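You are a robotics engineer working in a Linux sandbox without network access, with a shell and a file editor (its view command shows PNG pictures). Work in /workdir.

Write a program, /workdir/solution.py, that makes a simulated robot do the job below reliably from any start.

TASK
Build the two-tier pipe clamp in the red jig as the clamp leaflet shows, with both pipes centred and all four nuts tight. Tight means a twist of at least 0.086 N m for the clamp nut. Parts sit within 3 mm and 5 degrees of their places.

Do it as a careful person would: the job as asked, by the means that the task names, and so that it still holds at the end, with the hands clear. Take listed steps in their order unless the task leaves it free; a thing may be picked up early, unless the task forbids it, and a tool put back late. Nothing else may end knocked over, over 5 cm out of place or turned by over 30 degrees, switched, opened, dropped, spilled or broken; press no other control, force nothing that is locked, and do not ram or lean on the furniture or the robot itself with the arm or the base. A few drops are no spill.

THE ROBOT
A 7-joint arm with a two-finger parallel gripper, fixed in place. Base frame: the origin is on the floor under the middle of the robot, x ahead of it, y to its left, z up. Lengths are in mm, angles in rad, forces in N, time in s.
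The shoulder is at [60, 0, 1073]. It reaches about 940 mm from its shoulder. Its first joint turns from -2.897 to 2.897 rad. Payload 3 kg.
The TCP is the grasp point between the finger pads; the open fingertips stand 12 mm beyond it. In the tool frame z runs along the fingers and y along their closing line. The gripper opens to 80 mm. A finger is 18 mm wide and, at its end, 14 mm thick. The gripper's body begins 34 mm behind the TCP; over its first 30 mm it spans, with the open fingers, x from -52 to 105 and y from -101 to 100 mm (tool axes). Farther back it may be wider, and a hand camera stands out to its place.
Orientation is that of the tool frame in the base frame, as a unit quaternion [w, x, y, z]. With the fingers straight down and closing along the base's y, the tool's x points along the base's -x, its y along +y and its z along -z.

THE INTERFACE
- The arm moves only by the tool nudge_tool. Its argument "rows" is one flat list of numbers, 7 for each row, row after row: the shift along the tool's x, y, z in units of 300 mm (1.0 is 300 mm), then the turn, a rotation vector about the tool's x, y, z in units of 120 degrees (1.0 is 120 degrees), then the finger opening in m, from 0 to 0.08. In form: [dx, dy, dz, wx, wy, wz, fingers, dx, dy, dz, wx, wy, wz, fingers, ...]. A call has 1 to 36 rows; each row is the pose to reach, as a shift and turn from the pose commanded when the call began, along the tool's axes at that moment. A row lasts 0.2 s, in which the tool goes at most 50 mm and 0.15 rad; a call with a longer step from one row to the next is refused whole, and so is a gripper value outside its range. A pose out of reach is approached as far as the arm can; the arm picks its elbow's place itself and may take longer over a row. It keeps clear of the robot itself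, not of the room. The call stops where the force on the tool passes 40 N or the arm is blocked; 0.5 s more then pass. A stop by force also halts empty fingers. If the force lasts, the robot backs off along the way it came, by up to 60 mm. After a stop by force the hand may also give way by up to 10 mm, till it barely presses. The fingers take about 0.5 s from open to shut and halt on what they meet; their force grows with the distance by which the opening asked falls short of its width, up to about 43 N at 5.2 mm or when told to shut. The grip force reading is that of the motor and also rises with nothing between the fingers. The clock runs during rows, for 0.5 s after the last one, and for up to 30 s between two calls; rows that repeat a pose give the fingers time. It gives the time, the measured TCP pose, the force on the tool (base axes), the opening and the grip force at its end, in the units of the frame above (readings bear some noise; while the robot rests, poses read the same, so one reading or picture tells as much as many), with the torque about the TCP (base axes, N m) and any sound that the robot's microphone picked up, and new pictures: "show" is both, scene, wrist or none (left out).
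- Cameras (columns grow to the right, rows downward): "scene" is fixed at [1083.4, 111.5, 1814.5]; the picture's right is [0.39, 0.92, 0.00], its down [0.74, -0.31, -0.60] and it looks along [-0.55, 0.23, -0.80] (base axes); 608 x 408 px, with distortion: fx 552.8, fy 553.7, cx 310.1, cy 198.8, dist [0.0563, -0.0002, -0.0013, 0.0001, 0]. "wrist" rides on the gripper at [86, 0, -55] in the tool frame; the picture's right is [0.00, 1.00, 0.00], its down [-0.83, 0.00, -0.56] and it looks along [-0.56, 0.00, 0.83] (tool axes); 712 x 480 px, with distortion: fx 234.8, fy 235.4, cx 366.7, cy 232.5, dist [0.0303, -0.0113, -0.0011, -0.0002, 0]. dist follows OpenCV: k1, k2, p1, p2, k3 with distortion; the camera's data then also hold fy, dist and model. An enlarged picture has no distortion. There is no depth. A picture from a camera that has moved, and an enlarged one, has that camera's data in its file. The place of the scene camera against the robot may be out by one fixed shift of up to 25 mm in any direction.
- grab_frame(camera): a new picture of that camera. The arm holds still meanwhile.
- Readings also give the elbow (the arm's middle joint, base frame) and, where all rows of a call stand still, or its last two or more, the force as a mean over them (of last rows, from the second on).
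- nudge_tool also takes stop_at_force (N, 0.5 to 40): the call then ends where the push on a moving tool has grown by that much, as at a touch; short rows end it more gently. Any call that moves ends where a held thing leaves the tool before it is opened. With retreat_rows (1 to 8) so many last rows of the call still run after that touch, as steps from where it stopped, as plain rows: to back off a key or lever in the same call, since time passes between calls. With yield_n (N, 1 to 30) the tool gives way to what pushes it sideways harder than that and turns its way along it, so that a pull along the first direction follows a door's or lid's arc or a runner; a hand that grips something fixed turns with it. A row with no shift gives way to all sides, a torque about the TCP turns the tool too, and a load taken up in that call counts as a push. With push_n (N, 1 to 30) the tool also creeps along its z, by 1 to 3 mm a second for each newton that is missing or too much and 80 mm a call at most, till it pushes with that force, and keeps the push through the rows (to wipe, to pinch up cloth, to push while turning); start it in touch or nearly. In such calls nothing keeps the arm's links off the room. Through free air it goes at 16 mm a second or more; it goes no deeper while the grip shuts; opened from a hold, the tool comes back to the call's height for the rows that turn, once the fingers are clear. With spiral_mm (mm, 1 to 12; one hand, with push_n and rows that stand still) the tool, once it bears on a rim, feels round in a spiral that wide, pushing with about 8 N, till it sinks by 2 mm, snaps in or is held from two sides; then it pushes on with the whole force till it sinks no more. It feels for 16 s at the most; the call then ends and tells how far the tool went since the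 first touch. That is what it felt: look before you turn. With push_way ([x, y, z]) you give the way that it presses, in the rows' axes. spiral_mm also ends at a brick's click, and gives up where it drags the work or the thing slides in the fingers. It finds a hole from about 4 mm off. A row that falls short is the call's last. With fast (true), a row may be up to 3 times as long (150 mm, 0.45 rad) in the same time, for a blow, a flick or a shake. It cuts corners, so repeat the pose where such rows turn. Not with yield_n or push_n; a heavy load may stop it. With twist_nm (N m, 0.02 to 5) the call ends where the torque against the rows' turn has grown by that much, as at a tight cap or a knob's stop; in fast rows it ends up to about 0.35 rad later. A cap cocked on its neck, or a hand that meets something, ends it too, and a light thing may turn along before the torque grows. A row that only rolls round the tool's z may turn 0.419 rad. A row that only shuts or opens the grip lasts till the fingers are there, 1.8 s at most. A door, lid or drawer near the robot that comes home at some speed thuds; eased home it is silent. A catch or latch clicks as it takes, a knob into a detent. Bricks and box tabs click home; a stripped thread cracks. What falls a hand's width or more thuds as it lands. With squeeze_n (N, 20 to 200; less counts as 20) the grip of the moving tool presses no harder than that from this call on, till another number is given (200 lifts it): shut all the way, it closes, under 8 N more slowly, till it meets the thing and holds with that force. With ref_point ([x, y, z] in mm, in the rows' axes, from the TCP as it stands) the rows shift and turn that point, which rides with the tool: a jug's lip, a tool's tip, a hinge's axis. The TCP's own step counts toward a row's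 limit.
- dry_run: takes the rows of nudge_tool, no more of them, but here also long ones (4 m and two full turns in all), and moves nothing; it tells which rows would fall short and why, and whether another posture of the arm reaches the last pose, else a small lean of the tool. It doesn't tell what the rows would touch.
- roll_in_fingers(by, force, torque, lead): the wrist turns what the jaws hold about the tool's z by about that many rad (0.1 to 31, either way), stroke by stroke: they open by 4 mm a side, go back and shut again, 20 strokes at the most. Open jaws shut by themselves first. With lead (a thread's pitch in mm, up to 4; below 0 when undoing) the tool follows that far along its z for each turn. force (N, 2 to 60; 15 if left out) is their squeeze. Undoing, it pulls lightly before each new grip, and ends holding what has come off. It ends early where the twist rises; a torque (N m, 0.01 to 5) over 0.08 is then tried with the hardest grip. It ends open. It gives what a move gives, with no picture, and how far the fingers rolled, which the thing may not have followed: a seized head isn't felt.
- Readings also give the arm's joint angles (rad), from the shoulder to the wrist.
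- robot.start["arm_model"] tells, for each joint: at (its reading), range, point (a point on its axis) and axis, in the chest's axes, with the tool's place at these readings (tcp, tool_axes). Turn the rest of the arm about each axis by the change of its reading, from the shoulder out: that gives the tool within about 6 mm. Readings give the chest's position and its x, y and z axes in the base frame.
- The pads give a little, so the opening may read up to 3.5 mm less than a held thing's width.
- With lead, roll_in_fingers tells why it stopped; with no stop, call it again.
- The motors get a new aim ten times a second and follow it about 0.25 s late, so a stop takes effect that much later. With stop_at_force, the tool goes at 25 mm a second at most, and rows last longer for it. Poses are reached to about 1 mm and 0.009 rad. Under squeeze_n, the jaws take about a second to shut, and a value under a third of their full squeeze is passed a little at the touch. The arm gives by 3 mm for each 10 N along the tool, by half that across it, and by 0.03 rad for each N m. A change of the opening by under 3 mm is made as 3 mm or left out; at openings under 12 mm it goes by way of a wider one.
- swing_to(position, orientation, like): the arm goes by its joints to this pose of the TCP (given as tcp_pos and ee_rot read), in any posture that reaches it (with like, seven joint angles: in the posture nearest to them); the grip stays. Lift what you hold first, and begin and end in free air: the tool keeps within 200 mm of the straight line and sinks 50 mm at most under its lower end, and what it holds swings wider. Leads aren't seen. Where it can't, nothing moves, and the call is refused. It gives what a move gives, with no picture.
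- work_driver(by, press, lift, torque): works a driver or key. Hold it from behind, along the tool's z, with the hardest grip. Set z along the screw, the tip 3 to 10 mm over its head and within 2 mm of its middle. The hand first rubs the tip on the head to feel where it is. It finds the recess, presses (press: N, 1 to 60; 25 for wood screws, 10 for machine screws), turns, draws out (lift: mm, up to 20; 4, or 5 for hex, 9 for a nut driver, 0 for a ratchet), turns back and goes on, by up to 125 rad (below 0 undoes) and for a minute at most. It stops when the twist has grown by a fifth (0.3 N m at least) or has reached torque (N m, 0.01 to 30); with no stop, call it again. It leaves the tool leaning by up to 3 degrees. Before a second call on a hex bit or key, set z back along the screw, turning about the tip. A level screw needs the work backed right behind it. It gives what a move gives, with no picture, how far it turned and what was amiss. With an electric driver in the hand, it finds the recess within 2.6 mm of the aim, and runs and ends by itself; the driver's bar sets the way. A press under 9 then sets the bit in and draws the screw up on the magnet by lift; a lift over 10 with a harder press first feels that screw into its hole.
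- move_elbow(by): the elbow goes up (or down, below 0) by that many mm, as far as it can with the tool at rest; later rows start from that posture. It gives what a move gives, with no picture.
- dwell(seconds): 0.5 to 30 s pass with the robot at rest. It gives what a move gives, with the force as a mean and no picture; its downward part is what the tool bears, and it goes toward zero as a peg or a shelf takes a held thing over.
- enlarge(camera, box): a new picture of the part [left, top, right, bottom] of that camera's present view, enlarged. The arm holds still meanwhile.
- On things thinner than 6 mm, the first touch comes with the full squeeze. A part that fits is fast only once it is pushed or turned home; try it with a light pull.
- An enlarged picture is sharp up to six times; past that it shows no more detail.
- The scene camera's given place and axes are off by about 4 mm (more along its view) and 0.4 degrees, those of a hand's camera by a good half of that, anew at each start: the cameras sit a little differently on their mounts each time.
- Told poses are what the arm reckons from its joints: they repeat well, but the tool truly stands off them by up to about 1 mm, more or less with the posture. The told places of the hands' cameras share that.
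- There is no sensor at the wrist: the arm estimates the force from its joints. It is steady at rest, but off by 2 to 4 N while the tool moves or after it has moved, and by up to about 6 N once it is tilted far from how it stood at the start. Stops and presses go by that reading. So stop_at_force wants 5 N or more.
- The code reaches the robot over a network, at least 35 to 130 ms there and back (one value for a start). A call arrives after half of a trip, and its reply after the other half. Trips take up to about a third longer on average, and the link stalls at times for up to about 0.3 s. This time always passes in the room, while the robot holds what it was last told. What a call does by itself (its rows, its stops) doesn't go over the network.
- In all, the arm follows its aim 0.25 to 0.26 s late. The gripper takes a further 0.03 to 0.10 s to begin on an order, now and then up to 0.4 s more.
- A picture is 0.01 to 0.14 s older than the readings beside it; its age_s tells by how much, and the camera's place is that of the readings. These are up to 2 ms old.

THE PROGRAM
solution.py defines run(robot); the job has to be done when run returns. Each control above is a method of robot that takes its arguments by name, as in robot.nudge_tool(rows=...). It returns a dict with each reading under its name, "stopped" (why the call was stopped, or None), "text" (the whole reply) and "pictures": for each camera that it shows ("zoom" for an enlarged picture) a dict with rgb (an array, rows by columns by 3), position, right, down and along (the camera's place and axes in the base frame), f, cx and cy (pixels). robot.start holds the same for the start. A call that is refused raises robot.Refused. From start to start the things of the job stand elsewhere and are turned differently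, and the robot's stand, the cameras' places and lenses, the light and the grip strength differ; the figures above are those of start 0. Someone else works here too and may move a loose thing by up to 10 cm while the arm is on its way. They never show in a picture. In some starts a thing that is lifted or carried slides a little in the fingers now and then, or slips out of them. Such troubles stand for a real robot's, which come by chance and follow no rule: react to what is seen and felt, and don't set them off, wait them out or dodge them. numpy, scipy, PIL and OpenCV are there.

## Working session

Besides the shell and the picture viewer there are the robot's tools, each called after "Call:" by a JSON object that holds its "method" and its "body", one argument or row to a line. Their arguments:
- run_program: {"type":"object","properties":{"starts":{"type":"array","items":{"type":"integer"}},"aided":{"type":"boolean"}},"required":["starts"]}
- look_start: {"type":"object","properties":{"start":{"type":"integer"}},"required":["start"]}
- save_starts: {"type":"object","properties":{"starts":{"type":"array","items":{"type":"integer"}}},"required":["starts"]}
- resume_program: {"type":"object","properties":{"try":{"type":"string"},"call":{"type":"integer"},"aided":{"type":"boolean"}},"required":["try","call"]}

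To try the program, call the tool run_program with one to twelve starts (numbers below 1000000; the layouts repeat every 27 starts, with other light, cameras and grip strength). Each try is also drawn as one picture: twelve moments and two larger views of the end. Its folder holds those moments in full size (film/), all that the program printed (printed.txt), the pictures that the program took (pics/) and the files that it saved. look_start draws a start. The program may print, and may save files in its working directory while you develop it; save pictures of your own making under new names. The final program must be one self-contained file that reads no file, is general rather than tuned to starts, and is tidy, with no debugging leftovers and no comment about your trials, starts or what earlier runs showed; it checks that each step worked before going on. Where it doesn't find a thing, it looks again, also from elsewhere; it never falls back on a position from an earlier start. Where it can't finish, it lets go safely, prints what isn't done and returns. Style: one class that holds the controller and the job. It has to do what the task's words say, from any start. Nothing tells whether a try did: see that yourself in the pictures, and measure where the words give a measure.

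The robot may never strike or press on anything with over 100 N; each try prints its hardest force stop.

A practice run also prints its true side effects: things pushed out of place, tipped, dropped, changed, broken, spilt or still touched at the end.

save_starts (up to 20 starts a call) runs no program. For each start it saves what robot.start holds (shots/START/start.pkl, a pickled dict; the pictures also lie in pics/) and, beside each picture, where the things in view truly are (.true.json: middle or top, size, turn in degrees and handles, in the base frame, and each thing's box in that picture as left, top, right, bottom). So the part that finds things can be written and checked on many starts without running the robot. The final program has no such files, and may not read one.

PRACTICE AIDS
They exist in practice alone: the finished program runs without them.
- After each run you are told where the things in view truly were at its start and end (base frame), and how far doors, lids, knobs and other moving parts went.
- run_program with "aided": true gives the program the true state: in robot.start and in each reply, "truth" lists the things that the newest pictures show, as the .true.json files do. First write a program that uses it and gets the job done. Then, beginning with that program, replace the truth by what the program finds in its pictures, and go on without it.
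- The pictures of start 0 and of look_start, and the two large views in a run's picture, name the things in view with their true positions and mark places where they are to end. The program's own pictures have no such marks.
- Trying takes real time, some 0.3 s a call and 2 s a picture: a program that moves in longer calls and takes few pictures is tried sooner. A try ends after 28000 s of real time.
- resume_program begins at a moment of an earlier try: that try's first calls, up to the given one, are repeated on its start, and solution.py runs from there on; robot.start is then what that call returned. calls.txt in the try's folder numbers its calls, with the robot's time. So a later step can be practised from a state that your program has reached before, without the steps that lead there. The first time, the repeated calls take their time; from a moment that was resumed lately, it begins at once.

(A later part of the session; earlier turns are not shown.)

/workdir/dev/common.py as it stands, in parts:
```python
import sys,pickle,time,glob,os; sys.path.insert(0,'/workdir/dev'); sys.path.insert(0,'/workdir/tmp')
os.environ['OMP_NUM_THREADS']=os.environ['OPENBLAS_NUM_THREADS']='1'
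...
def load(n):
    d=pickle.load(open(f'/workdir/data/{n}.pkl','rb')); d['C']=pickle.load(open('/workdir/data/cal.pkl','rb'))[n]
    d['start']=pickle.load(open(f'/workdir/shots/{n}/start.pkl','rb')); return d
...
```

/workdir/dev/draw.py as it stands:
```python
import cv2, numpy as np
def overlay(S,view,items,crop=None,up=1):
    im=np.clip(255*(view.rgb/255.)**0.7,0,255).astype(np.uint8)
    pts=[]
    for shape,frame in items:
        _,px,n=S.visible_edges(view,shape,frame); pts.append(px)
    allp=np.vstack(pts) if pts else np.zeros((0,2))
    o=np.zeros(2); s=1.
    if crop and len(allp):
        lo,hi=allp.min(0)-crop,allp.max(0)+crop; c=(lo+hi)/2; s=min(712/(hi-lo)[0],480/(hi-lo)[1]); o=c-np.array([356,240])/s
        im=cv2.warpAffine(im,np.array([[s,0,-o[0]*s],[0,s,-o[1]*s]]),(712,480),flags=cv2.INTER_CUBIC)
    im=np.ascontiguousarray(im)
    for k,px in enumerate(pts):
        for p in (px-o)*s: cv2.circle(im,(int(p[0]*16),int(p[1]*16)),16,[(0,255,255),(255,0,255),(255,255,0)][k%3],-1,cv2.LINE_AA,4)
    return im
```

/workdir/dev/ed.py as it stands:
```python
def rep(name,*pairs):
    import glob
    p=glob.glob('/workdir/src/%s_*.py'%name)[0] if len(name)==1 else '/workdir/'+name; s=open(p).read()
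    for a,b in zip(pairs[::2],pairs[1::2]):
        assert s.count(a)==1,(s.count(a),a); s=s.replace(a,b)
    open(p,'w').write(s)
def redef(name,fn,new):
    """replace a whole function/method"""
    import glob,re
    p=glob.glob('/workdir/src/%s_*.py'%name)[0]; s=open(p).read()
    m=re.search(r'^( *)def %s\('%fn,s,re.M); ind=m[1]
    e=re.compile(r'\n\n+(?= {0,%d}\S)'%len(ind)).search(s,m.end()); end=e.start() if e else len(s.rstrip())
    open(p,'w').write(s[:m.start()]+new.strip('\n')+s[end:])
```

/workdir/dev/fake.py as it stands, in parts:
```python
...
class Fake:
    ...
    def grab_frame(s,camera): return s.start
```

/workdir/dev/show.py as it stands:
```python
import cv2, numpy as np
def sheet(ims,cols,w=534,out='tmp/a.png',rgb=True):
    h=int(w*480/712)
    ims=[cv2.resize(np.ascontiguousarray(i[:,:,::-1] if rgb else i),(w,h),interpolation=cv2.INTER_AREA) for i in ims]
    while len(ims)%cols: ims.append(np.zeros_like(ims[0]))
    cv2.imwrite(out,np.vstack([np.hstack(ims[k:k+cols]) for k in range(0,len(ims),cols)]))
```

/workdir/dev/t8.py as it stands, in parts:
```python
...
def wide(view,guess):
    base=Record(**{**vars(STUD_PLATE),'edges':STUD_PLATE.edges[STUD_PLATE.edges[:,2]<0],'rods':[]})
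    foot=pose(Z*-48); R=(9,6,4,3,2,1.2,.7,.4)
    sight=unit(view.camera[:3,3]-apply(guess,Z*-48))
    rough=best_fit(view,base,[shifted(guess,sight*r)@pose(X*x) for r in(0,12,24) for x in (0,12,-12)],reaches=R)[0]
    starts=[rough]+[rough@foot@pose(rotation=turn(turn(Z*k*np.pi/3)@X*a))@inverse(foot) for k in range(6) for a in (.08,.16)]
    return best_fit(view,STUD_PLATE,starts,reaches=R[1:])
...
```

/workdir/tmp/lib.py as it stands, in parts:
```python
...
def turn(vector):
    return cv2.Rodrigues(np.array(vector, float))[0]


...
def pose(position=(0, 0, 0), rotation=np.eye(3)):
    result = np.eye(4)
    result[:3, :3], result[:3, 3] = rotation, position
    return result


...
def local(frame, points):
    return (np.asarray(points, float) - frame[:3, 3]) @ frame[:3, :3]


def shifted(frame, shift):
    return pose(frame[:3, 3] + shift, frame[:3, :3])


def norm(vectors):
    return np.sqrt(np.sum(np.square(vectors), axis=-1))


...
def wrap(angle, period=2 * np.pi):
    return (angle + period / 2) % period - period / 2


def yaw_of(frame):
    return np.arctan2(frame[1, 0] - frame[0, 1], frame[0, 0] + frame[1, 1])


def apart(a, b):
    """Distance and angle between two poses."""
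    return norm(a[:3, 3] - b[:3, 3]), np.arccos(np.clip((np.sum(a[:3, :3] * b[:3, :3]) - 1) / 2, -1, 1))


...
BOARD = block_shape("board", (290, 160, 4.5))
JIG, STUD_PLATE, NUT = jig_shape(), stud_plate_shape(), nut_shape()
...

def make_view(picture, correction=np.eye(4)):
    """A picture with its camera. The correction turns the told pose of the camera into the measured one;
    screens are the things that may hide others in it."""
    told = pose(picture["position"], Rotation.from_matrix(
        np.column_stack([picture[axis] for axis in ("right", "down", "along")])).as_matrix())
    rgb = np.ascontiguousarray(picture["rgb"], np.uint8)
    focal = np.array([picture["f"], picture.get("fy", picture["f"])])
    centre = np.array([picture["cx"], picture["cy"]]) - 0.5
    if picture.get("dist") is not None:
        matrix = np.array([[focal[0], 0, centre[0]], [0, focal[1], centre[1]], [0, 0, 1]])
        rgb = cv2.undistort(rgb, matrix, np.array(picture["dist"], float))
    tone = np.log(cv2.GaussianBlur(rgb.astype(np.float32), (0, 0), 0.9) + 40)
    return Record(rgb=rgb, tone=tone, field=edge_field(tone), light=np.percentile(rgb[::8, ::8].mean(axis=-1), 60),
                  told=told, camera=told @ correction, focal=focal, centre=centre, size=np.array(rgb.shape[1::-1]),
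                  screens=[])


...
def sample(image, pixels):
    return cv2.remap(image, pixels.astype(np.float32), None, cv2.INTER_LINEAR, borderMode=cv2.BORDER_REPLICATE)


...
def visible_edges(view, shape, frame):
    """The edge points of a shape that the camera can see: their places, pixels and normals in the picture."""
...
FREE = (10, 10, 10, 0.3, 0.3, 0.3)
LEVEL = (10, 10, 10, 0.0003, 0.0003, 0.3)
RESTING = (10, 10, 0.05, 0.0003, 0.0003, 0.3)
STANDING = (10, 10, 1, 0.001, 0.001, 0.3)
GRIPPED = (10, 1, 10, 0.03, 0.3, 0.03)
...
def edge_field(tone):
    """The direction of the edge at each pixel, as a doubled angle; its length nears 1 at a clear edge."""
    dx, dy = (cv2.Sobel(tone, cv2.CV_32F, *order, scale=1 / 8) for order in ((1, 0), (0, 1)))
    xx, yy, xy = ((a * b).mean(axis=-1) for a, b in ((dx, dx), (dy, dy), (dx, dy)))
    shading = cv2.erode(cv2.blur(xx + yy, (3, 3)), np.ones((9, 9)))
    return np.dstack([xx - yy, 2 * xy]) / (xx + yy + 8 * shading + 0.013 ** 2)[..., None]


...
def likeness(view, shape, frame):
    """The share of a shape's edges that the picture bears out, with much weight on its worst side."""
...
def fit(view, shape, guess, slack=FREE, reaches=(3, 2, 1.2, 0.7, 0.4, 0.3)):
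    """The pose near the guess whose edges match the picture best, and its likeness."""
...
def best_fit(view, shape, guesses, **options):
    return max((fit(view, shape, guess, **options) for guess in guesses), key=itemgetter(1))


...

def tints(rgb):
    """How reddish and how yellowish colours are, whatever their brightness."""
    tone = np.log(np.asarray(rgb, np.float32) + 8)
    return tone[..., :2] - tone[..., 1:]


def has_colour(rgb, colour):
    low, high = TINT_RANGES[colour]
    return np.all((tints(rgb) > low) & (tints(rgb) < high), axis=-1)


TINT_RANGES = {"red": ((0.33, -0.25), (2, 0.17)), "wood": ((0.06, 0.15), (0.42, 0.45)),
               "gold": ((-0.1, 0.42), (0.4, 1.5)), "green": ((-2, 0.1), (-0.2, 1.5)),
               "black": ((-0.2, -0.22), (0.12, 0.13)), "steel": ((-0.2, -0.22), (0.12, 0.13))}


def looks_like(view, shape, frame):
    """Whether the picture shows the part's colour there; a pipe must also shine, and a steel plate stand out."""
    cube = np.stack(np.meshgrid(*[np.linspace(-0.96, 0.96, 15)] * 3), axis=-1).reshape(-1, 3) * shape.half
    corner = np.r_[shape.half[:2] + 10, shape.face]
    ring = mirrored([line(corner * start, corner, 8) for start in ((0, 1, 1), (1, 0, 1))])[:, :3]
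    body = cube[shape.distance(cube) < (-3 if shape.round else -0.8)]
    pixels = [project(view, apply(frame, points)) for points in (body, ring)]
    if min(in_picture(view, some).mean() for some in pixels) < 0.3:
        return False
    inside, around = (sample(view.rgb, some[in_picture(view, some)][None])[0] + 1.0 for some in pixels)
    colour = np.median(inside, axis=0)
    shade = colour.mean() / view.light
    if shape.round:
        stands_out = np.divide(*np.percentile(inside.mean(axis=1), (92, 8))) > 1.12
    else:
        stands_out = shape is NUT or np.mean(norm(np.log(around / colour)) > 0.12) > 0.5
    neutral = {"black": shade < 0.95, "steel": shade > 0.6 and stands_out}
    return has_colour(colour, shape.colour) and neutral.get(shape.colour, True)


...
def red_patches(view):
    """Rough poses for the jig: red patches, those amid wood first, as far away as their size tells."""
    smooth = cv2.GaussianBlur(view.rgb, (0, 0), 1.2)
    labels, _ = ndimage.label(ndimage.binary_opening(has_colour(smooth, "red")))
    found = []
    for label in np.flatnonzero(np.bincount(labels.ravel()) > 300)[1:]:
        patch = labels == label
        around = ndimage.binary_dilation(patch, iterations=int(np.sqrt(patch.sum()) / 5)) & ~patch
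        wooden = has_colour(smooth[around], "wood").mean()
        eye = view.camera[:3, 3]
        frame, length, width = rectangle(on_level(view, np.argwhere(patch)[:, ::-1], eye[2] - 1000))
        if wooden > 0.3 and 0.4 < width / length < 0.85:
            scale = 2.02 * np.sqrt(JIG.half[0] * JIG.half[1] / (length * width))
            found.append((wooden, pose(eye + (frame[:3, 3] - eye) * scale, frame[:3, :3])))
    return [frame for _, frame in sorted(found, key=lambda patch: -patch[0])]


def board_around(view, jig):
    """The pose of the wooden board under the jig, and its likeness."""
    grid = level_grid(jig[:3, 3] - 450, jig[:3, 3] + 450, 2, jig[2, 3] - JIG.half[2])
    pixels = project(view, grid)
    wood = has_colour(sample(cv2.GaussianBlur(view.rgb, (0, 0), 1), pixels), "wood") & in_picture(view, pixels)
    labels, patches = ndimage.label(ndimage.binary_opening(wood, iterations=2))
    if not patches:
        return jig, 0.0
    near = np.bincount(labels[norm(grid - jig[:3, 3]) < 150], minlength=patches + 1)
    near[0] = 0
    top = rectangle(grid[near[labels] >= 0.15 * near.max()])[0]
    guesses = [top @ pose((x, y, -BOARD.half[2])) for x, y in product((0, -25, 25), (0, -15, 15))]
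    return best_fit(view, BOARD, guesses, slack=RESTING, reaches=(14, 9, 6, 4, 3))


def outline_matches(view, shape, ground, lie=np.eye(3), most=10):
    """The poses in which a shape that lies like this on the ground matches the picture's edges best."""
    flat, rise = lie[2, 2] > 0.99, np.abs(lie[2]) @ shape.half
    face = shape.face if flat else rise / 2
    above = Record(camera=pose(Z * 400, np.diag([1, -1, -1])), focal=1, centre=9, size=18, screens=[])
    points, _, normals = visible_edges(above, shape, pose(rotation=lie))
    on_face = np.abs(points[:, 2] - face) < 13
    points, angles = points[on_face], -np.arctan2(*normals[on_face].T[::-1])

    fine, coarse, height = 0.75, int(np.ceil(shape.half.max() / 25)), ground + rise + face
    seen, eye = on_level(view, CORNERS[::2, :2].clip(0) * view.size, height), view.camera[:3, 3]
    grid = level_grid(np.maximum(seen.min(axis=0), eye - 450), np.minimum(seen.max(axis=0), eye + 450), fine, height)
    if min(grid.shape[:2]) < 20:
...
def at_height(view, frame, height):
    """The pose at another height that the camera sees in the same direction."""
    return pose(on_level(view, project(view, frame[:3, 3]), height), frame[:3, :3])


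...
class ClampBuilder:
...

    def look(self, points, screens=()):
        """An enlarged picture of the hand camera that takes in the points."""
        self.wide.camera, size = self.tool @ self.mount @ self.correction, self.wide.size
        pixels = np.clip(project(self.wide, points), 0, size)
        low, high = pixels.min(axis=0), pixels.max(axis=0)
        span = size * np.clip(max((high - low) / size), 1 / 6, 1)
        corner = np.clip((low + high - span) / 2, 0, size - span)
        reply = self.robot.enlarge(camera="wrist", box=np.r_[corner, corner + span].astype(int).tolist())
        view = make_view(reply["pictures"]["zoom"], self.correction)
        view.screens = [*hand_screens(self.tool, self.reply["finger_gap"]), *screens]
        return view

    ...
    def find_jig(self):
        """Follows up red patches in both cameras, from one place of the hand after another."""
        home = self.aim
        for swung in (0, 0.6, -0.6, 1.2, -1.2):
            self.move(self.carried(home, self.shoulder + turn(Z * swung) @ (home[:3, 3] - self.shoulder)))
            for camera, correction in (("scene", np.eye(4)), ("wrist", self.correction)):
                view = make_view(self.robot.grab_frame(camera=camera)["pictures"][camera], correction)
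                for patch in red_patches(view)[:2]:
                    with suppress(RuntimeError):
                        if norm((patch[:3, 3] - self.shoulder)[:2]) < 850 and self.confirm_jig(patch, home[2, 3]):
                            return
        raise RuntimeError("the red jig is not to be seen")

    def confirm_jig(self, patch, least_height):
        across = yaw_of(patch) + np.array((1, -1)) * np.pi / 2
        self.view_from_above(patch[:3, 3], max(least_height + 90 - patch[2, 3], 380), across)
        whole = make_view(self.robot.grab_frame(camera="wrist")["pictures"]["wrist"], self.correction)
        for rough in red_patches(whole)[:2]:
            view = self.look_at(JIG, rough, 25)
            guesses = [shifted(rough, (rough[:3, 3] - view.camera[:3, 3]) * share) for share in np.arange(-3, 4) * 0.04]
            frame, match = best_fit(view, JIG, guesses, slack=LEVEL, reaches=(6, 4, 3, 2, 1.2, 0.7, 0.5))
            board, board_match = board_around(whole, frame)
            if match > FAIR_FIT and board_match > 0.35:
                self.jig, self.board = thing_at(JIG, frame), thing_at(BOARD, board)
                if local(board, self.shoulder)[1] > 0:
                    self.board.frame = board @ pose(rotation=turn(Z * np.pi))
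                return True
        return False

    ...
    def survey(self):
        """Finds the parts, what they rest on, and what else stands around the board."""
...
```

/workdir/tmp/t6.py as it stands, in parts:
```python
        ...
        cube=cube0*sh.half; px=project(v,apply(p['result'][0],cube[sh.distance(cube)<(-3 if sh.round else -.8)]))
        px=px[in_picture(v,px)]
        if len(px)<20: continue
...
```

```bash
cd /workdir && cp -r src tmp/src_028 && cat > tmp/e1.py <<'E'
import sys; sys.path.insert(0,'/workdir/dev')
from ed import *
rep('c','''def make_view(picture, correction=np.eye(4)):
    """A picture with its camera. The correction turns the told pose of the camera into the measured one;
    screens are the things that may hide others in it."""
''','''def tints(rgb):
    """How reddish and how yellowish colours are, whatever their brightness."""
    tone = np.log(np.asarray(rgb, np.float32) + 8)
    return tone[..., :2] - tone[..., 1:]


def make_view(picture, correction=np.eye(4), cast=None):
    """A picture with its camera. The correction turns the told pose of the camera into the measured one;
    the cast is the tint of grey things, by default that of most of the picture; screens may hide things in it."""
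''','''    tone = np.log(cv2.GaussianBlur(rgb.astype(np.float32), (0, 0), 0.9) + 40)
''','''    if cast is None:
        cast = np.median(tints(cv2.blur(rgb, (5, 5))), axis=(0, 1))
    tone = np.log(cv2.GaussianBlur(rgb.astype(np.float32), (0, 0), 0.9) + 40)
''','''                  screens=[])
''','''                  cast=cast, screens=[])
''')
rep('d','''def tints(rgb):
    """How reddish and how yellowish colours are, whatever their brightness."""
    tone = np.log(np.asarray(rgb, np.float32) + 8)
    return tone[..., :2] - tone[..., 1:]


def has_colour(rgb, colour):
    low, high = TINT_RANGES[colour]
    return np.all((tints(rgb) > low) & (tints(rgb) < high), axis=-1)


TINT_RANGES = {"red": ((0.33, -0.25), (2, 0.17)), "wood": ((0.06, 0.15), (0.42, 0.45)),
               "gold": ((-0.1, 0.42), (0.4, 1.5)), "green": ((-2, 0.1), (-0.2, 1.5)),
               "black": ((-0.2, -0.22), (0.12, 0.13)), "steel": ((-0.2, -0.22), (0.12, 0.13))}
''','''TINT_RANGES = {"red": ((0.33, -0.25), (2, 0.17)), "wood": ((0.06, 0.15), (0.42, 0.45)),
               "gold": ((-0.1, 0.42), (0.4, 1.5)), "green": ((-2, 0.1), (-0.2, 1.5)),
               "black": ((-0.22, -0.24), (0.12, 0.13)), "steel": ((-0.22, -0.24), (0.12, 0.13))}


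def has_colour(view, rgb, colour):
    (low, high), tint = TINT_RANGES[colour], tints(rgb) - view.cast
    return np.all((tint > low) & (tint < high), axis=-1)
''','has_colour(colour, shape.colour)','has_colour(view, colour, shape.colour)','has_colour(smooth, "red")','has_colour(view, smooth, "red")','has_colour(smooth[around]','has_colour(view, smooth[around]','has_colour(sample(','has_colour(view, sample(')
rep('f','make_view(reply["pictures"]["zoom"], self.correction)','make_view(reply["pictures"]["zoom"], self.correction, self.wide.cast)',
'''            for camera, correction in (("scene", np.eye(4)), ("wrist", self.correction)):
                view = make_view(self.robot.grab_frame(camera=camera)["pictures"][camera], correction)
                for patch in red_patches(view)[:2]:
''','''            for camera in ("scene", "wrist"):
                for patch in red_patches(self.whole_view(camera))[:2]:
''','make_view(self.robot.grab_frame(camera="wrist")["pictures"]["wrist"], self.correction)','self.whole_view("wrist")',
'''    def look(self, points, screens=()):
''','''    def whole_view(self, camera):
        picture = self.robot.grab_frame(camera=camera)["pictures"][camera]
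        return make_view(picture, self.correction, self.wide.cast) if camera == "wrist" else make_view(picture)

    def look(self, points, screens=()):
''')
E
python3 tmp/e1.py && cat > tmp/t7.py <<'E'
import sys,json; sys.path.insert(0,'/workdir/dev')
from common import *
seen={}
for d in sorted(glob.glob('runs/0*')):
    if os.path.exists(d+'/pics/000_scene.png') and int(d[5:8])>=17: seen[int(d.split('start')[1])]=d
def pic(f):
    d=json.load(open(f[:-4]+'.json')); d['rgb']=cv2.imread(f)[:,:,::-1]; return d
cs=[]
for s,d in seen.items():
    p=pic(d+'/pics/000_scene.png'); a=make_view(p,cast=0); b=make_view(p); cs.append(b.cast)
    A,B=red_patches(a),red_patches(b)
    line_=[s,len(A),len(B),np.round(norm(A[0][:3,3]-B[0][:3,3])) if A and B else None]
    ws=sorted(glob.glob(d+'/pics/*_wrist.png'))
    if len(ws)>1:
        c=make_view(pic(ws[0])).cast; p=pic(ws[-1]); a=make_view(p,cast=0); b=make_view(p,cast=c); A2,B2=red_patches(a),red_patches(b)
        if A2 and B2:
            j=at_height(b,B2[0],760); ba,bb=board_around(a,j),board_around(b,j)
            line_+=['| err',np.round(norm(A[0][:3,3]-j[:3,3])) if A else None,np.round(norm(B[0][:3,3]-j[:3,3])) if B else None,'| z',round(A2[0][2,3]),round(B2[0][2,3]),'| board %.2f %.2f %.0f'%(ba[1],bb[1],apart(ba[0],bb[0])[0])]
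        else: line_+=['NONE',len(A2),len(B2)]
    print(*line_)
print(np.min(cs,0),np.mean(cs,0),np.max(cs,0))
E
python3 tmp/t7.py
```

```text
0 1 1 10.0 | err 35.0 27.0 | z 743 752 | board 0.67 0.67 0
12 1 1 1.0 | err 46.0 46.0 | z 736 743 | board 0.18 0.18 0
13 1 1 16.0 | err 38.0 22.0 | z 758 752 | board 0.76 0.76 0
15 1 1 6.0 | err 18.0 25.0 | z 754 744 | board 0.23 0.23 0
2 1 1 1.0 | err 23.0 22.0 | z 750 752 | board 0.35 0.35 0
3 1 1 42.0 | err 66.0 24.0 | z 765 756 | board 0.45 0.48 0
4 1 1 0.0 | err 78.0 78.0 | z 733 748 | board 0.63 0.63 0
8 1 1 0.0 | err 34.0 34.0 | z 750 744 | board 0.20 0.22 12
1 1 1 8.0 | err 52.0 44.0 | z 748 748 | board 0.29 0.29 0
10 1 1 13.0 | err 65.0 53.0 | z 747 739 | board 0.24 0.25 0
11 1 1 29.0 | err 6.0 26.0 | z 744 745 | board 0.78 0.78 0
5 1 1 0.0 | err 6.0 6.0 | z 751 747 | board 0.88 0.88 0
6 1 1 23.0 | err 66.0 44.0 | z 756 752 | board 0.76 0.76 0
7 1 1 8.0 | err 25.0 33.0 | z 749 754 | board 0.32 0.32 0
9 1 1 21.0 | err 43.0 22.0 | z 743 736 | board 0.20 0.20 0
54 1 1 5.0 | err 92.0 87.0 | z 750 750 | board 0.80 0.80 0
55 1 1 3.0 | err 51.0 54.0 | z 745 745 | board 0.82 0.82 0
56 1 1 4.0 | err 44.0 40.0 | z 754 756 | board 0.90 0.90 0
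57 1 1 21.0 | err 14.0 34.0 | z 748 755 | board 0.20 0.40 10
60 1 1 45.0 | err 44.0 30.0 | z 751 747 | board 0.82 0.82 0
61 1 1 10.0 | err 60.0 50.0 | z 732 745 | board 0.20 0.20 0
63 1 1 23.0 | err 113.0 90.0 | z 739 750 | board 0.19 0.20 19
64 1 1 1.0 | err 44.0 45.0 | z 744 744 | board 0.25 0.25 0
67 1 1 2.0 | err 62.0 60.0 | z 749 747 | board 0.24 0.24 0
68 1 1 6.0 | err 44.0 38.0 | z 734 743 | board 0.18 0.18 0
72 1 1 3.0 | err 24.0 27.0 | z 757 755 | board 0.77 0.77 0
79 1 1 9.0 | err 42.0 50.0 | z 757 757 | board 0.73 0.73 0
106 1 1 0.0 | err 27.0 27.0 | z 755 756 | board 0.44 0.43 0
84 1 1 45.0 | err 82.0 38.0 | z 752 748 | board 0.24 0.24 0
85 1 1 0.0 | err 39.0 39.0 | z 745 745 | board 0.18 0.18 0
86 0 1 None | err None 91.0 | z 756 752 | board 0.49 0.49 0
89 1 1 10.0 | err 66.0 56.0 | z 738 743 | board 0.20 0.14 3
90 1 1 48.0 | err 16.0 56.0 | z 754 756 | board 0.75 0.75 0
92 0 1 None | err None 31.0 | z 756 755 | board 0.62 0.62 0
93 1 1 11.0 | err 16.0 27.0 | z 741 748 | board 0.35 0.34 0
95 1 1 19.0 | err 75.0 57.0 | z 758 749 | board 0.50 0.50 0
96 1 1 20.0 | err 23.0 41.0 | z 742 750 | board 0.21 0.21 0
97 1 1 21.0 | err 42.0 63.0 | z 743 754 | board 0.81 0.81 0
99 1 1 26.0 | err 26.0 50.0 | z 745 756 | board 0.79 0.79 0
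100 1 1 0.0 | err 60.0 60.0 | z 754 754 | board 0.87 0.87 0
101 1 1 4.0 | err 69.0 66.0 | z 737 756 | board 0.24 0.24 0
102 1 1 3.0 | err 43.0 40.0 | z 756 746 | board 0.71 0.66 1
103 1 1 0.0 | err 65.0 65.0 | z 753 746 | board 0.74 0.74 0
104 1 1 3.0 | err 51.0 53.0 | z 749 751 | board 0.18 0.18 0
105 1 1 18.0 | err 74.0 57.0 | z 757 739 | board 0.18 0.18 0
107 1 1 21.0 | err 96.0 76.0 | z 762 751 | board 0.78 0.78 0
94 1 1 5.0 | err 41.0 36.0 | z 758 749 | board 0.25 0.39 4
98 1 1 30.0 | err 25.0 49.0 | z 750 749 | board 0.74 0.74 0
108 1 1 0.0 | err 56.0 55.0 | z 751 751 | board 0.78 0.78 0
109 1 1 20.0 | err 17.0 37.0 | z 746 748 | board 0.33 0.34 0
110 1 1 0.0 | err 18.0 18.0 | z 748 755 | board 0.33 0.33 0
111 1 1 7.0 | err 82.0 75.0 | z 736 748 | board 0.24 0.24 0
112 1 1 12.0 | err 24.0 16.0 | z 743 741 | board 0.17 0.38 6
113 1 1 14.0 | err 70.0 56.0 | z 753 750 | board 0.19 0.18 0
114 1 1 9.0 | err 47.0 38.0 | z 751 751 | board 0.44 0.45 0
115 1 1 22.0 | err 63.0 42.0 | z 745 754 | board 0.36 0.37 0
116 1 1 15.0 | err 28.0 41.0 | z 748 739 | board 0.26 0.26 0
117 1 1 1.0 | err 112.0 112.0 | z 751 753 | board 0.43 0.44 0
118 1 1 4.0 | err 54.0 50.0 | z 756 748 | board 0.73 0.72 0
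119 1 1 22.0 | err 47.0 27.0 | z 754 753 | board 0.43 0.43 0
121 1 1 0.0 | err 21.0 21.0 | z 753 751 | board 0.18 0.25 20
122 1 1 2.0 | err 66.0 67.0 | z 754 748 | board 0.71 0.71 0
126 1 1 13.0 | err 68.0 80.0 | z 748 757 | board 0.16 0.17 0
125 1 1 3.0 | err 65.0 68.0 | z 753 744 | board 0.40 0.40 1
127 1 1 3.0 | err 39.0 41.0 | z 749 750 | board 0.88 0.88 0
128 1 1 3.0 | err 46.0 48.0 | z 753 754 | board 0.69 0.69 0
129 1 1 1.0 | err 60.0 59.0 | z 749 743 | board 0.21 0.21 0
130 1 1 8.0 | err 107.0 100.0 | z 759 755 | board 0.38 0.38 0
131 1 1 11.0 | err 92.0 82.0 | z 756 750 | board 0.84 0.84 0
132 1 1 7.0 | err 37.0 31.0 | z 736 749 | board 0.25 0.26 0
133 1 1 0.0 | err 13.0 13.0 | z 740 754 | board 0.33 0.34 0
134 1 1 6.0 | err 36.0 30.0 | z 756 751 | board 0.86 0.86 0
135 1 1 16.0 | err 70.0 55.0 | z 744 751 | board 0.24 0.24 0
136 1 1 15.0 | err 74.0 59.0 | z 752 749 | board 0.17 0.17 0
137 1 1 12.0 | err 57.0 46.0 | z 754 746 | board 0.21 0.20 1
[-0.12 -0.12] [-0.   -0.01] [0.1  0.05]
```

```bash
cd /workdir && cat > tmp/t8.py <<'E'
import sys,json; sys.path.insert(0,'/workdir/dev')
from common import *
seen={}
for d in sorted(glob.glob('runs/0*')):
    if os.path.exists(d+'/pics/000_scene.png') and int(d[5:8])>=19: seen[int(d.split('start')[1])]=d
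def pic(f):
    d=json.load(open(f[:-4]+'.json')); d['rgb']=cv2.imread(f)[:,:,::-1]; return d
res=[]
for s,d in seen.items():
    ws=sorted(glob.glob(d+'/pics/*_wrist.png')); zs=sorted(glob.glob(d+'/pics/*_zoom.png'))
    z=[f for f in zs if f>ws[-1]][0]
    C=pickle.load(open(d+'/survey.pkl','rb'))['correction'] if os.path.exists(d+'/survey.pkl') else np.eye(4)
    row=[s,len(ws)]
    for c in (0,make_view(pic(ws[0])).cast):
        whole=make_view(pic(ws[-1]),C,c); rough=red_patches(whole)[0]; view=make_view(pic(z),C,c)
        guesses = [shifted(rough, (rough[:3, 3] - view.camera[:3, 3]) * share) for share in np.arange(-3, 4) * 0.04]
        frame, match = best_fit(view, JIG, guesses, slack=LEVEL, reaches=(6, 4, 3, 2, 1.2, 0.7, 0.5))
        board, bm = board_around(whole, frame); row+=[match,bm]
    res.append(row+[frame[2,3]])
res=np.array(res); print(len(res)); print(res[np.argsort(res[:,5])][:14]); print(np.percentile(res[:,1:],(0,10,50,100),axis=0))
E
python3 tmp/t8.py
```

```text
60
[[112.     2.     0.8    0.39   0.8    0.36 760.09]
 [133.     2.     0.79   0.37   0.79   0.37 758.94]
 [ 93.     2.     0.8    0.4    0.8    0.4  759.96]
 [106.     2.     0.75   0.41   0.75   0.42 760.43]
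 [130.     2.     0.77   0.42   0.77   0.42 759.71]
 [ 64.     2.     0.78   0.42   0.78   0.42 759.68]
 [105.     2.     0.76   0.43   0.76   0.42 761.03]
 [107.     2.     0.77   0.45   0.77   0.45 760.37]
 [103.     2.     0.82   0.45   0.82   0.45 760.66]
 [ 89.     2.     0.8    0.45   0.8    0.45 761.01]
 [109.     2.     0.82   0.47   0.82   0.47 759.71]
 [119.     2.     0.84   0.47   0.84   0.47 760.88]
 [ 86.     3.     0.77   0.48   0.77   0.48 760.82]
 [108.     2.     0.81   0.49   0.81   0.49 760.06]]
[[  2.     0.75   0.37   0.75   0.36 756.49]
 [  2.     0.77   0.42   0.77   0.42 758.93]
 [  2.     0.81   0.61   0.81   0.6  760.05]
 [  6.     0.85   0.8    0.85   0.8  762.73]]
```

```bash
cd /workdir && cat > tmp/t8.py <<'E'
import sys,json; sys.path.insert(0,'/workdir/dev')
from common import *
seen={}
for d in sorted(glob.glob('runs/0*')):
    if os.path.exists(d+'/pics/000_scene.png') and int(d[5:8])>=19: seen[int(d.split('start')[1])]=d
def pic(f):
    d=json.load(open(f[:-4]+'.json')); d['rgb']=cv2.imread(f)[:,:,::-1]; return d
res=[];ims=[]
for s,d in seen.items():
    ws=sorted(glob.glob(d+'/pics/*_wrist.png')); zs=sorted(glob.glob(d+'/pics/*_zoom.png'))
    z=[f for f in zs if f>ws[-1]][0]
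    C=pickle.load(open(d+'/survey.pkl','rb'))['correction'] if os.path.exists(d+'/survey.pkl') else np.eye(4)
    c=make_view(pic(ws[0])).cast
    whole=make_view(pic(ws[-1]),C,c); rough=red_patches(whole)[0]; view=make_view(pic(z),C,c)
    guesses = [shifted(rough, (rough[:3, 3] - view.camera[:3, 3]) * share) for share in np.arange(-3, 4) * 0.04]
    frame, match = best_fit(view, JIG, guesses, slack=LEVEL, reaches=(6, 4, 3, 2, 1.2, 0.7, 0.5))
    board, bm = board_around(whole, frame)
    l=fit(whole,BOARD,board,LEVEL,(9,6,4,3)); f=fit(whole,BOARD,board,FREE,(9,6,4,3))
    res.append([s,len(ws),bm,l[1],*(l[0]-board)[:3,3],f[1],apart(f[0],board)[1]*57,likeness(whole,BOARD,board@pose(X*20)),likeness(whole,BOARD,board@pose(Y*20))])
    if s in(112,133,93,106):
        im=whole.rgb.copy()
        for p in visible_edges(whole,BOARD,board)[1][::2]: cv2.circle(im,(int(p[0]*16),int(p[1]*16)),12,(0,255,255),-1,cv2.LINE_AA,4)
        ims.append(im)
res=np.array(res); print(len(res)); print(res[np.argsort(res[:,2])][:14]); print(np.percentile(res[:,1:],(0,10,50,100),axis=0)); print(res[res[:,1]>2])
cv2.imwrite('tmp/a.png',np.vstack([np.hstack(ims[i:i+2]) for i in (0,2)])[:,:,::-1])
E
python3 tmp/t8.py
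```

```text
60
[[112.     2.     0.36   0.91  -1.76  -1.12  -2.85   0.91   0.18   0.1    0.06]
 [133.     2.     0.37   0.76   1.56  -0.65  -2.5    0.76   0.13   0.16   0.06]
 [ 93.     2.     0.4    0.7    1.5   -0.84  -2.54   0.71   0.14   0.12   0.18]
 [106.     2.     0.42   0.41   0.03   0.95  -1.64   0.54   4.44   0.1    0.21]
 [130.     2.     0.42   0.69   1.19  -0.32  -2.58   0.71   0.42   0.16   0.08]
 [ 64.     2.     0.42   0.83   0.79  -1.45  -2.56   0.83   0.15   0.12   0.05]
 [105.     2.     0.42   0.74   1.3   -0.53  -2.91   0.76   0.23   0.1    0.06]
 [107.     2.     0.45   0.79   1.25  -0.25  -2.79   0.8    0.14   0.15   0.08]
 [103.     2.     0.45   0.74   1.09  -0.47  -2.2    0.74   0.13   0.13   0.06]
 [ 89.     2.     0.45   0.8    1.15  -0.22  -2.52   0.81   0.16   0.14   0.06]
 [109.     2.     0.47   0.86  -1.53   0.67  -2.41   0.87   0.17   0.13   0.26]
 [119.     2.     0.47   0.81   1.22  -0.93  -2.56   0.81   0.04   0.1    0.27]
 [ 86.     3.     0.48   0.28  -0.85  -0.79  -1.84   0.45   1.88   0.1    0.34]
 [108.     2.     0.49   0.79   1.14  -0.39  -2.31   0.79   0.1    0.16   0.14]]
[[ 2.    0.36  0.28 -1.76 -1.45 -2.91  0.45  0.04  0.07  0.03]
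 [ 2.    0.42  0.73 -0.79 -0.8  -2.57  0.74  0.1   0.1   0.05]
 [ 2.    0.6   0.81  0.57 -0.44 -2.14  0.81  0.21  0.12  0.08]
 [ 6.    0.8   0.92  1.56  1.12 -1.09  0.92  4.44  0.18  0.34]]
[[86.    3.    0.48  0.28 -0.85 -0.79 -1.84  0.45  1.88  0.1   0.34]
 [92.    6.    0.51  0.8   1.15 -0.73 -2.09  0.81  0.23  0.1   0.24]]
```

View /workdir/tmp/a.png

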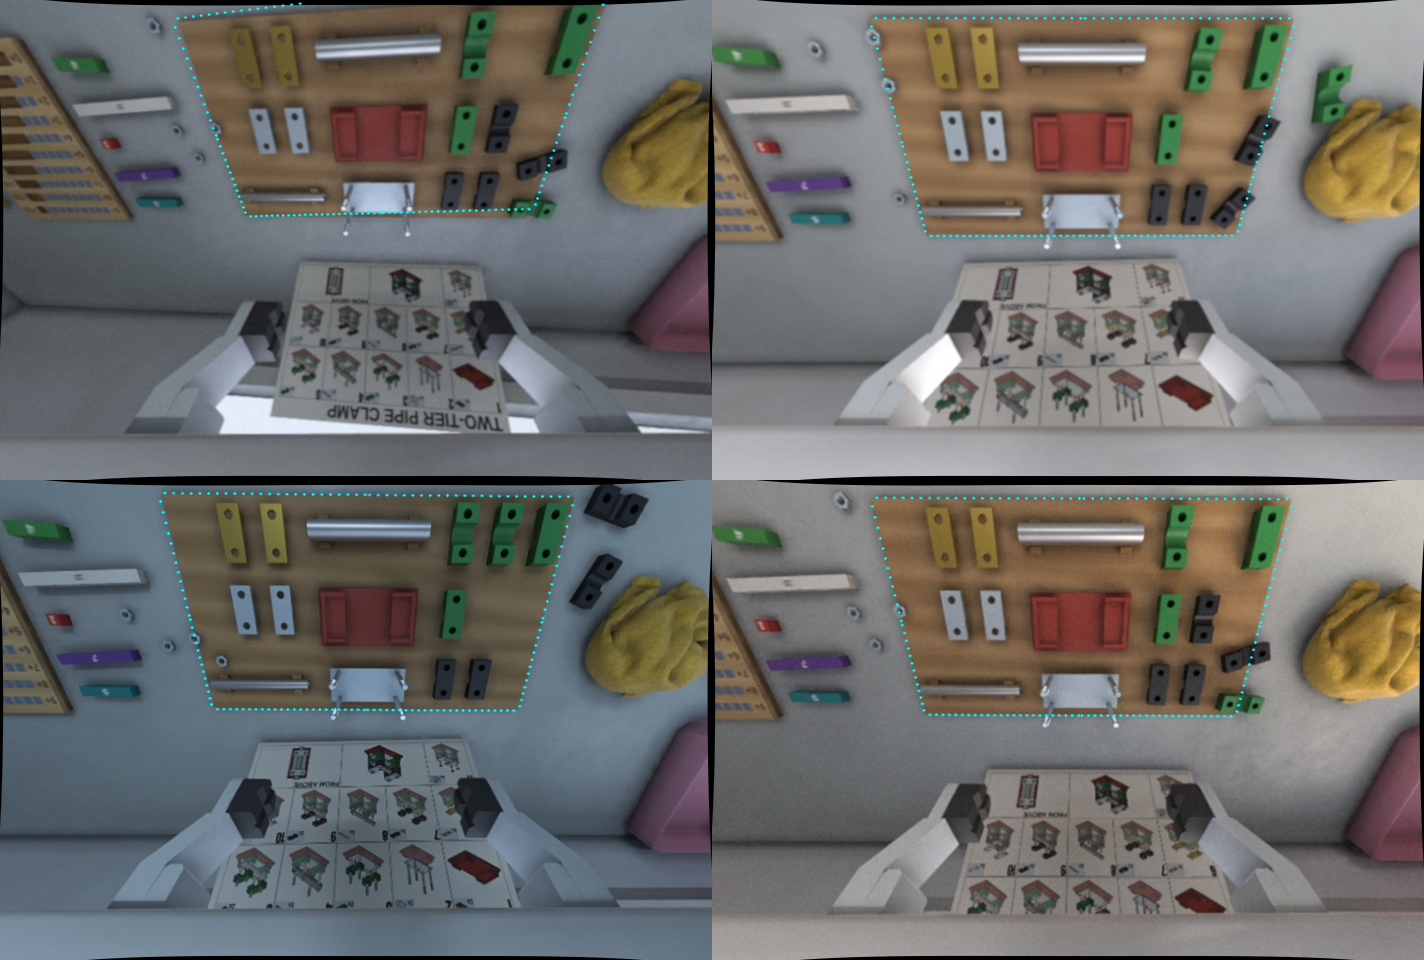

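```bash
cd /workdir && grep -n RESTING src/*.py && cat > tmp/e1.py <<'E'
import sys; sys.path.insert(0,'/workdir/dev')
from ed import *
rep('c','''    rgb = np.ascontiguousarray(picture["rgb"], np.uint8)
    focal = np.array([picture["f"], picture.get("fy", picture["f"])])
''','''    rgb = np.ascontiguousarray(picture["rgb"], np.uint8)
    size, focal = rgb.shape[1::-1], np.array([picture["f"], picture.get("fy", picture["f"])])
''','''        rgb = cv2.undistort(rgb, matrix, np.array(picture["dist"], float))
''','''        distortion = np.array(picture["dist"], float)
        rgb = sample(rgb, cv2.initUndistortRectifyMap(matrix, distortion, None, matrix, size, cv2.CV_32FC2)[0])
''','''size=np.array(rgb.shape[1::-1]),
                  cast=cast, screens=[])''','''size=np.array(size), cast=cast,
                  screens=[])''','RESTING = (10, 10, 0.05, 0.0003, 0.0003, 0.3)\n','')
rep('d','''    return best_fit(view, BOARD, guesses, slack=RESTING, reaches=(14, 9, 6, 4, 3))
''','''    board, match = best_fit(view, BOARD, guesses, slack=STANDING, reaches=(14, 9, 6, 4, 3))
    return shifted(board, Z * (guesses[0] - board)[2, 3]), match
''')
E
python3 tmp/e1.py && cat > tmp/t8.py <<'E'
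import sys,json; sys.path.insert(0,'/workdir/dev')
from common import *
seen={}
for d in sorted(glob.glob('runs/0*')):
    if os.path.exists(d+'/pics/000_scene.png') and int(d[5:8])>=18: seen[int(d.split('start')[1])]=d
def pic(f):
    d=json.load(open(f[:-4]+'.json')); d['rgb']=cv2.imread(f)[:,:,::-1]; return d
res=[];ims=[]
for s,d in seen.items():
    ws=sorted(glob.glob(d+'/pics/*_wrist.png')); zs=sorted(glob.glob(d+'/pics/*_zoom.png'))
    z=[f for f in zs if f>ws[-1]][0]
    C=pickle.load(open(d+'/survey.pkl','rb'))['correction'] if os.path.exists(d+'/survey.pkl') else np.eye(4)
    c=make_view(pic(ws[0])).cast
    whole=make_view(pic(ws[-1]),C,c); rough=red_patches(whole)[0]; view=make_view(pic(z),C,c)
    guesses = [shifted(rough, (rough[:3, 3] - view.camera[:3, 3]) * share) for share in np.arange(-3, 4) * 0.04]
    frame, match = best_fit(view, JIG, guesses, slack=LEVEL, reaches=(6, 4, 3, 2, 1.2, 0.7, 0.5))
    board, bm = board_around(whole, frame)
    if local(board,(0,0,0))[1]>0: board=board@pose(rotation=turn(Z*np.pi))
    res.append([s,len(ws),bm,*local(board,frame[:3,3]),np.degrees(wrap(yaw_of(board)-yaw_of(frame),np.pi))])
res=np.array(res); print(len(res)); print(res[np.argsort(res[:,2])][:6]); print(np.percentile(res[:,1:],(0,10,50,90,100),axis=0)); print(res[norm(res[:,3:5]-np.median(res[:,3:5],axis=0))>3])
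E
python3 tmp/t8.py
```

```text
src/c_vision.py:128:RESTING = (10, 10, 0.05, 0.0003, 0.0003, 0.3)
src/d_search.py:74:    return best_fit(view, BOARD, guesses, slack=RESTING, reaches=(14, 9, 6, 4, 3))
72
[[ 98.     2.     0.36  -0.24  11.27  15.5    2.06]
 [ 57.     2.     0.4   -0.42   0.29  15.5    0.02]
 [  2.     4.     0.4   -0.35  -0.57  15.5   -0.05]
 [ 90.     2.     0.62   0.24   0.3   15.5    0.05]
 [121.     2.     0.63  -0.15   0.86  15.5   -0.03]
 [130.     2.     0.69  -1.16  -0.13  15.5   -0.11]]
[[ 2.    0.36 -1.17 -6.76 15.5  -0.18]
 [ 2.    0.72 -0.56 -0.34 15.5  -0.08]
 [ 2.    0.81  0.03  0.1  15.5  -0.02]
 [ 2.    0.88  0.75  0.68 15.5   0.05]
 [ 6.    0.91 13.04 11.27 15.5  10.62]]
[[  8.     2.     0.83  12.85  -6.76  15.5   10.59]
 [ 89.     2.     0.81  13.04  -6.38  15.5   10.55]
 [ 98.     2.     0.36  -0.24  11.27  15.5    2.06]
 [116.     2.     0.82  12.47  -6.59  15.5   10.62]]
```

```bash
cd /workdir && cat > tmp/t9.py <<'E'
import sys,json; sys.path.insert(0,'/workdir/dev')
from common import *
seen={}
for d in sorted(glob.glob('runs/0*')):
    if os.path.exists(d+'/pics/000_scene.png') and int(d[5:8])>=18: seen[int(d.split('start')[1])]=d
def pic(f):
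    d=json.load(open(f[:-4]+'.json')); d['rgb']=cv2.imread(f)[:,:,::-1]; return d
res=[];ims=[]
for s in (98,57,2,90):
    d=seen[s]
    ws=sorted(glob.glob(d+'/pics/*_wrist.png')); zs=sorted(glob.glob(d+'/pics/*_zoom.png'))
    z=[f for f in zs if f>ws[-1]][0]
    C=pickle.load(open(d+'/survey.pkl','rb'))['correction'] if os.path.exists(d+'/survey.pkl') else np.eye(4)
    c=make_view(pic(ws[0])).cast
    whole=make_view(pic(ws[-1]),C,c); rough=red_patches(whole)[0]; view=make_view(pic(z),C,c)
    guesses = [shifted(rough, (rough[:3, 3] - view.camera[:3, 3]) * share) for share in np.arange(-3, 4) * 0.04]
    frame, match = best_fit(view, JIG, guesses, slack=LEVEL, reaches=(6, 4, 3, 2, 1.2, 0.7, 0.5))
    board, bm = board_around(whole, frame); print(s,frame[:3,3],bm,local(board,whole.camera[:3,3]))
    im=whole.rgb.copy()
    for p in visible_edges(whole,BOARD,board)[1][::2]: cv2.circle(im,(int(p[0]*16),int(p[1]*16)),12,(0,255,255),-1,cv2.LINE_AA,4)
    ims.append(im)
cv2.imwrite('tmp/a.png',np.vstack([np.hstack(ims[i:i+2]) for i in (0,2)])[:,:,::-1])
E
python3 tmp/t9.py
```

```text
98 [384.57 491.3  760.31] 0.36337360060402973 [-29.85 -12.36 391.87]
57 [249.74 650.21 759.46] 0.39620964430335226 [-23.67 -69.95 412.55]
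2 [377.46 488.64 760.51] 0.39957642428510937 [  1.5    1.49 388.33]
90 [185.73 468.93 759.93] 0.6228272526599111 [ -2.17  10.15 409.85]
```

View /workdir/tmp/a.png

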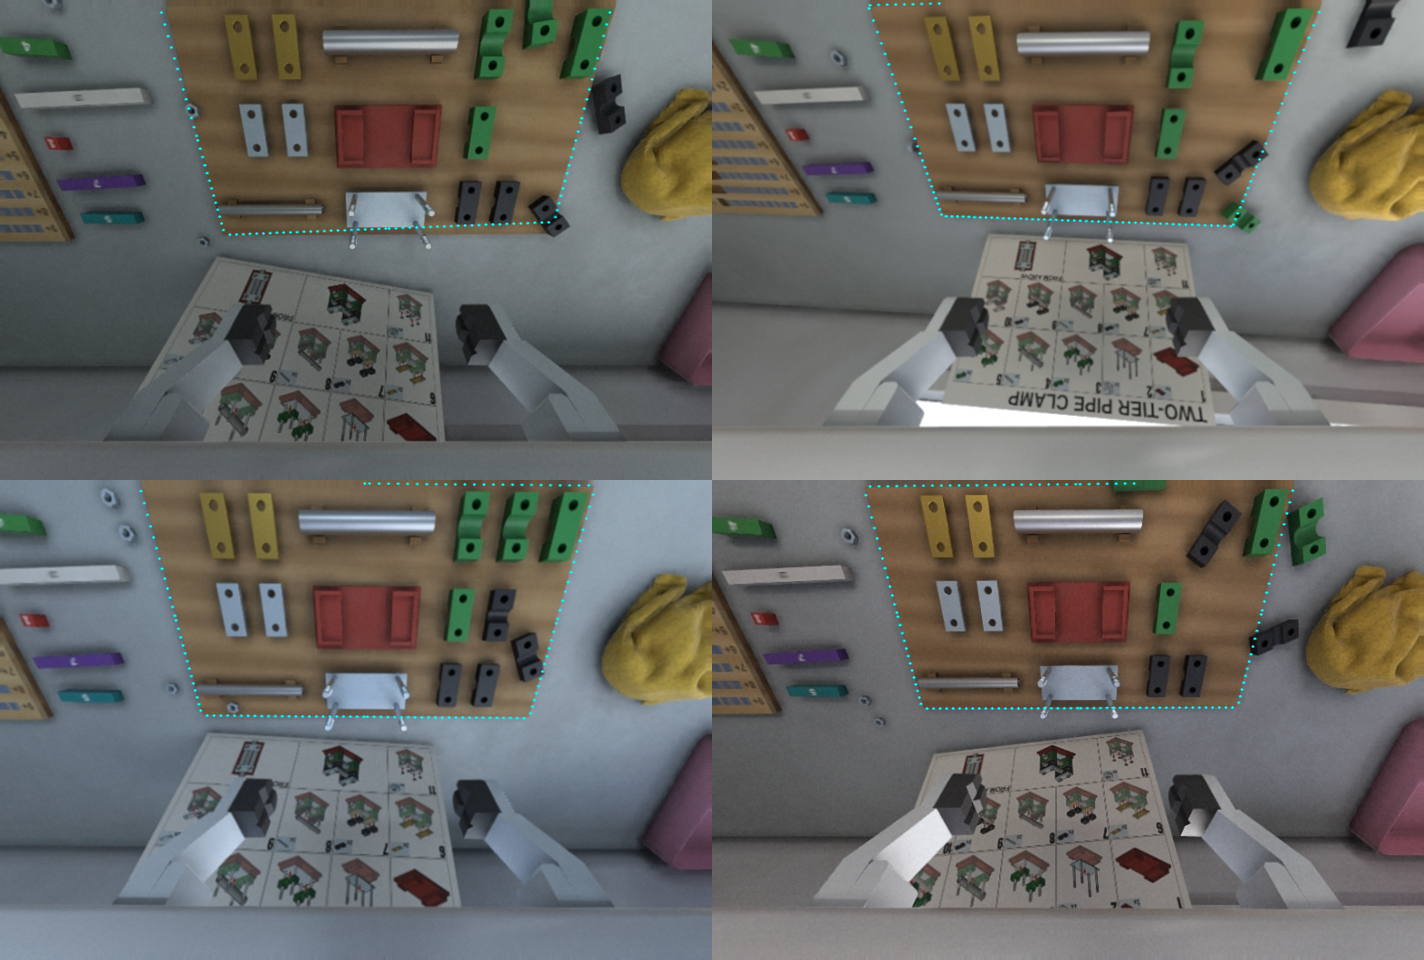

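```bash
cd /workdir && grep -n "in_picture" src/*.py | grep -v "in_picture(view, pixels)" ; python3 - <<'E'
import glob,json,numpy as np,cv2
o=[]
for f in glob.glob('/workdir/runs/02*/pics/000_wrist.json'):
    d=json.load(open(f)); M=np.array([[d['f'],0,d['cx']],[0,d['fy'],d['cy']],[0,0,1]]); m=cv2.undistort(np.ones((480,712),np.float32),M,np.array(d['dist']))>.99
    o.append([*d['dist'][:2],d['f'],d['cy'],(~m[:240,100:620]).sum(0).max()])
print(np.percentile(o,(0,50,100),axis=0))
E
cat > tmp/e1.py <<'E'
import sys; sys.path.insert(0,'/workdir/dev')
from ed import *
redef('c','make_view','''
def make_view(picture, correction=np.eye(4), cast=None):
    """A picture with its camera. The correction turns the told pose of the camera into the measured one.
    cast: the tint of grey things, by default that of most of the picture; rim: how many pixels at the border are
    of no use; screens: the things that may hide others."""
    told = pose(picture["position"], Rotation.from_matrix(
        np.column_stack([picture[axis] for axis in ("right", "down", "along")])).as_matrix())
    rgb, rim = np.ascontiguousarray(picture["rgb"], np.uint8), 3
    focal = np.array([picture["f"], picture.get("fy", picture["f"])])
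    centre = np.array([picture["cx"], picture["cy"]]) - 0.5
    if picture.get("dist") is not None:
        matrix = np.array([[focal[0], 0, centre[0]], [0, focal[1], centre[1]], [0, 0, 1]])
        rgb, rim = cv2.undistort(rgb, matrix, np.array(picture["dist"], float)), 16
    if cast is None:
        cast = np.median(tints(cv2.blur(rgb, (5, 5))), axis=(0, 1))
    tone = np.log(cv2.GaussianBlur(rgb.astype(np.float32), (0, 0), 0.9) + 40)
    return Record(rgb=rgb, tone=tone, field=edge_field(tone), light=np.percentile(rgb[::8, ::8].mean(axis=-1), 60),
                  told=told, camera=told @ correction, focal=focal, centre=centre, size=np.array(rgb.shape[1::-1]),
                  cast=cast, rim=rim, screens=[])
''')
redef('c','in_picture','''
def in_picture(view, pixels):
    return np.all((pixels >= view.rim) & (pixels < view.size - view.rim), axis=-1)
''')
rep('d','size=18, screens=[]','size=18, rim=3, screens=[]')
E
python3 tmp/e1.py; python3 tmp/t8.py
```

```text
src/c_vision.py:44:def in_picture(view, pixels, margin=3):
src/d_search.py:20:    if min(in_picture(view, some).mean() for some in pixels) < 0.3:
src/d_search.py:22:    inside, around = (sample(view.rgb, some[in_picture(view, some)][None])[0] + 1.0 for some in pixels)
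src/f_job.py:307:            whole = in_picture(close, project(close, apply(frame, shape.edges[:, :3]))).mean() > 0.9
src/f_job.py:354:            if not np.any([in_picture(view, project(view, around)) for view in views], axis=0).all():
[[ 3.030e-02 -1.130e-02  2.348e+02  2.325e+02  6.000e+00]
 [ 3.030e-02 -1.130e-02  2.348e+02  2.325e+02  6.000e+00]
 [ 3.030e-02 -1.130e-02  2.348e+02  2.325e+02  6.000e+00]]
72
[[130.     2.     0.69  -1.16  -0.13  15.5   -0.11]
 [ 93.     2.     0.71  -0.43  -0.23  15.5   -0.04]
 [106.     2.     0.71   1.69   0.88  15.5    0.07]
 [ 98.     2.     0.73   0.24  -0.47  15.5   -0.07]
 [ 94.     2.     0.73  -0.82   0.09  15.5   -0.13]
 [125.     2.     0.74  -0.08   0.22  15.5   -0.01]]
[[ 2.    0.69 -1.25 -6.74 15.5  -0.14]
 [ 2.    0.74 -0.57 -0.23 15.5  -0.1 ]
 [ 2.    0.81  0.08  0.09 15.5  -0.02]
 [ 2.    0.89  0.75  0.7  15.5   0.05]
 [ 6.    0.91 13.03  1.06 15.5  10.63]]
[[  8.     2.     0.85  12.84  -6.74  15.5   10.6 ]
 [ 89.     2.     0.81  13.03  -6.37  15.5   10.56]
 [116.     2.     0.86  12.46  -6.56  15.5   10.63]]
```

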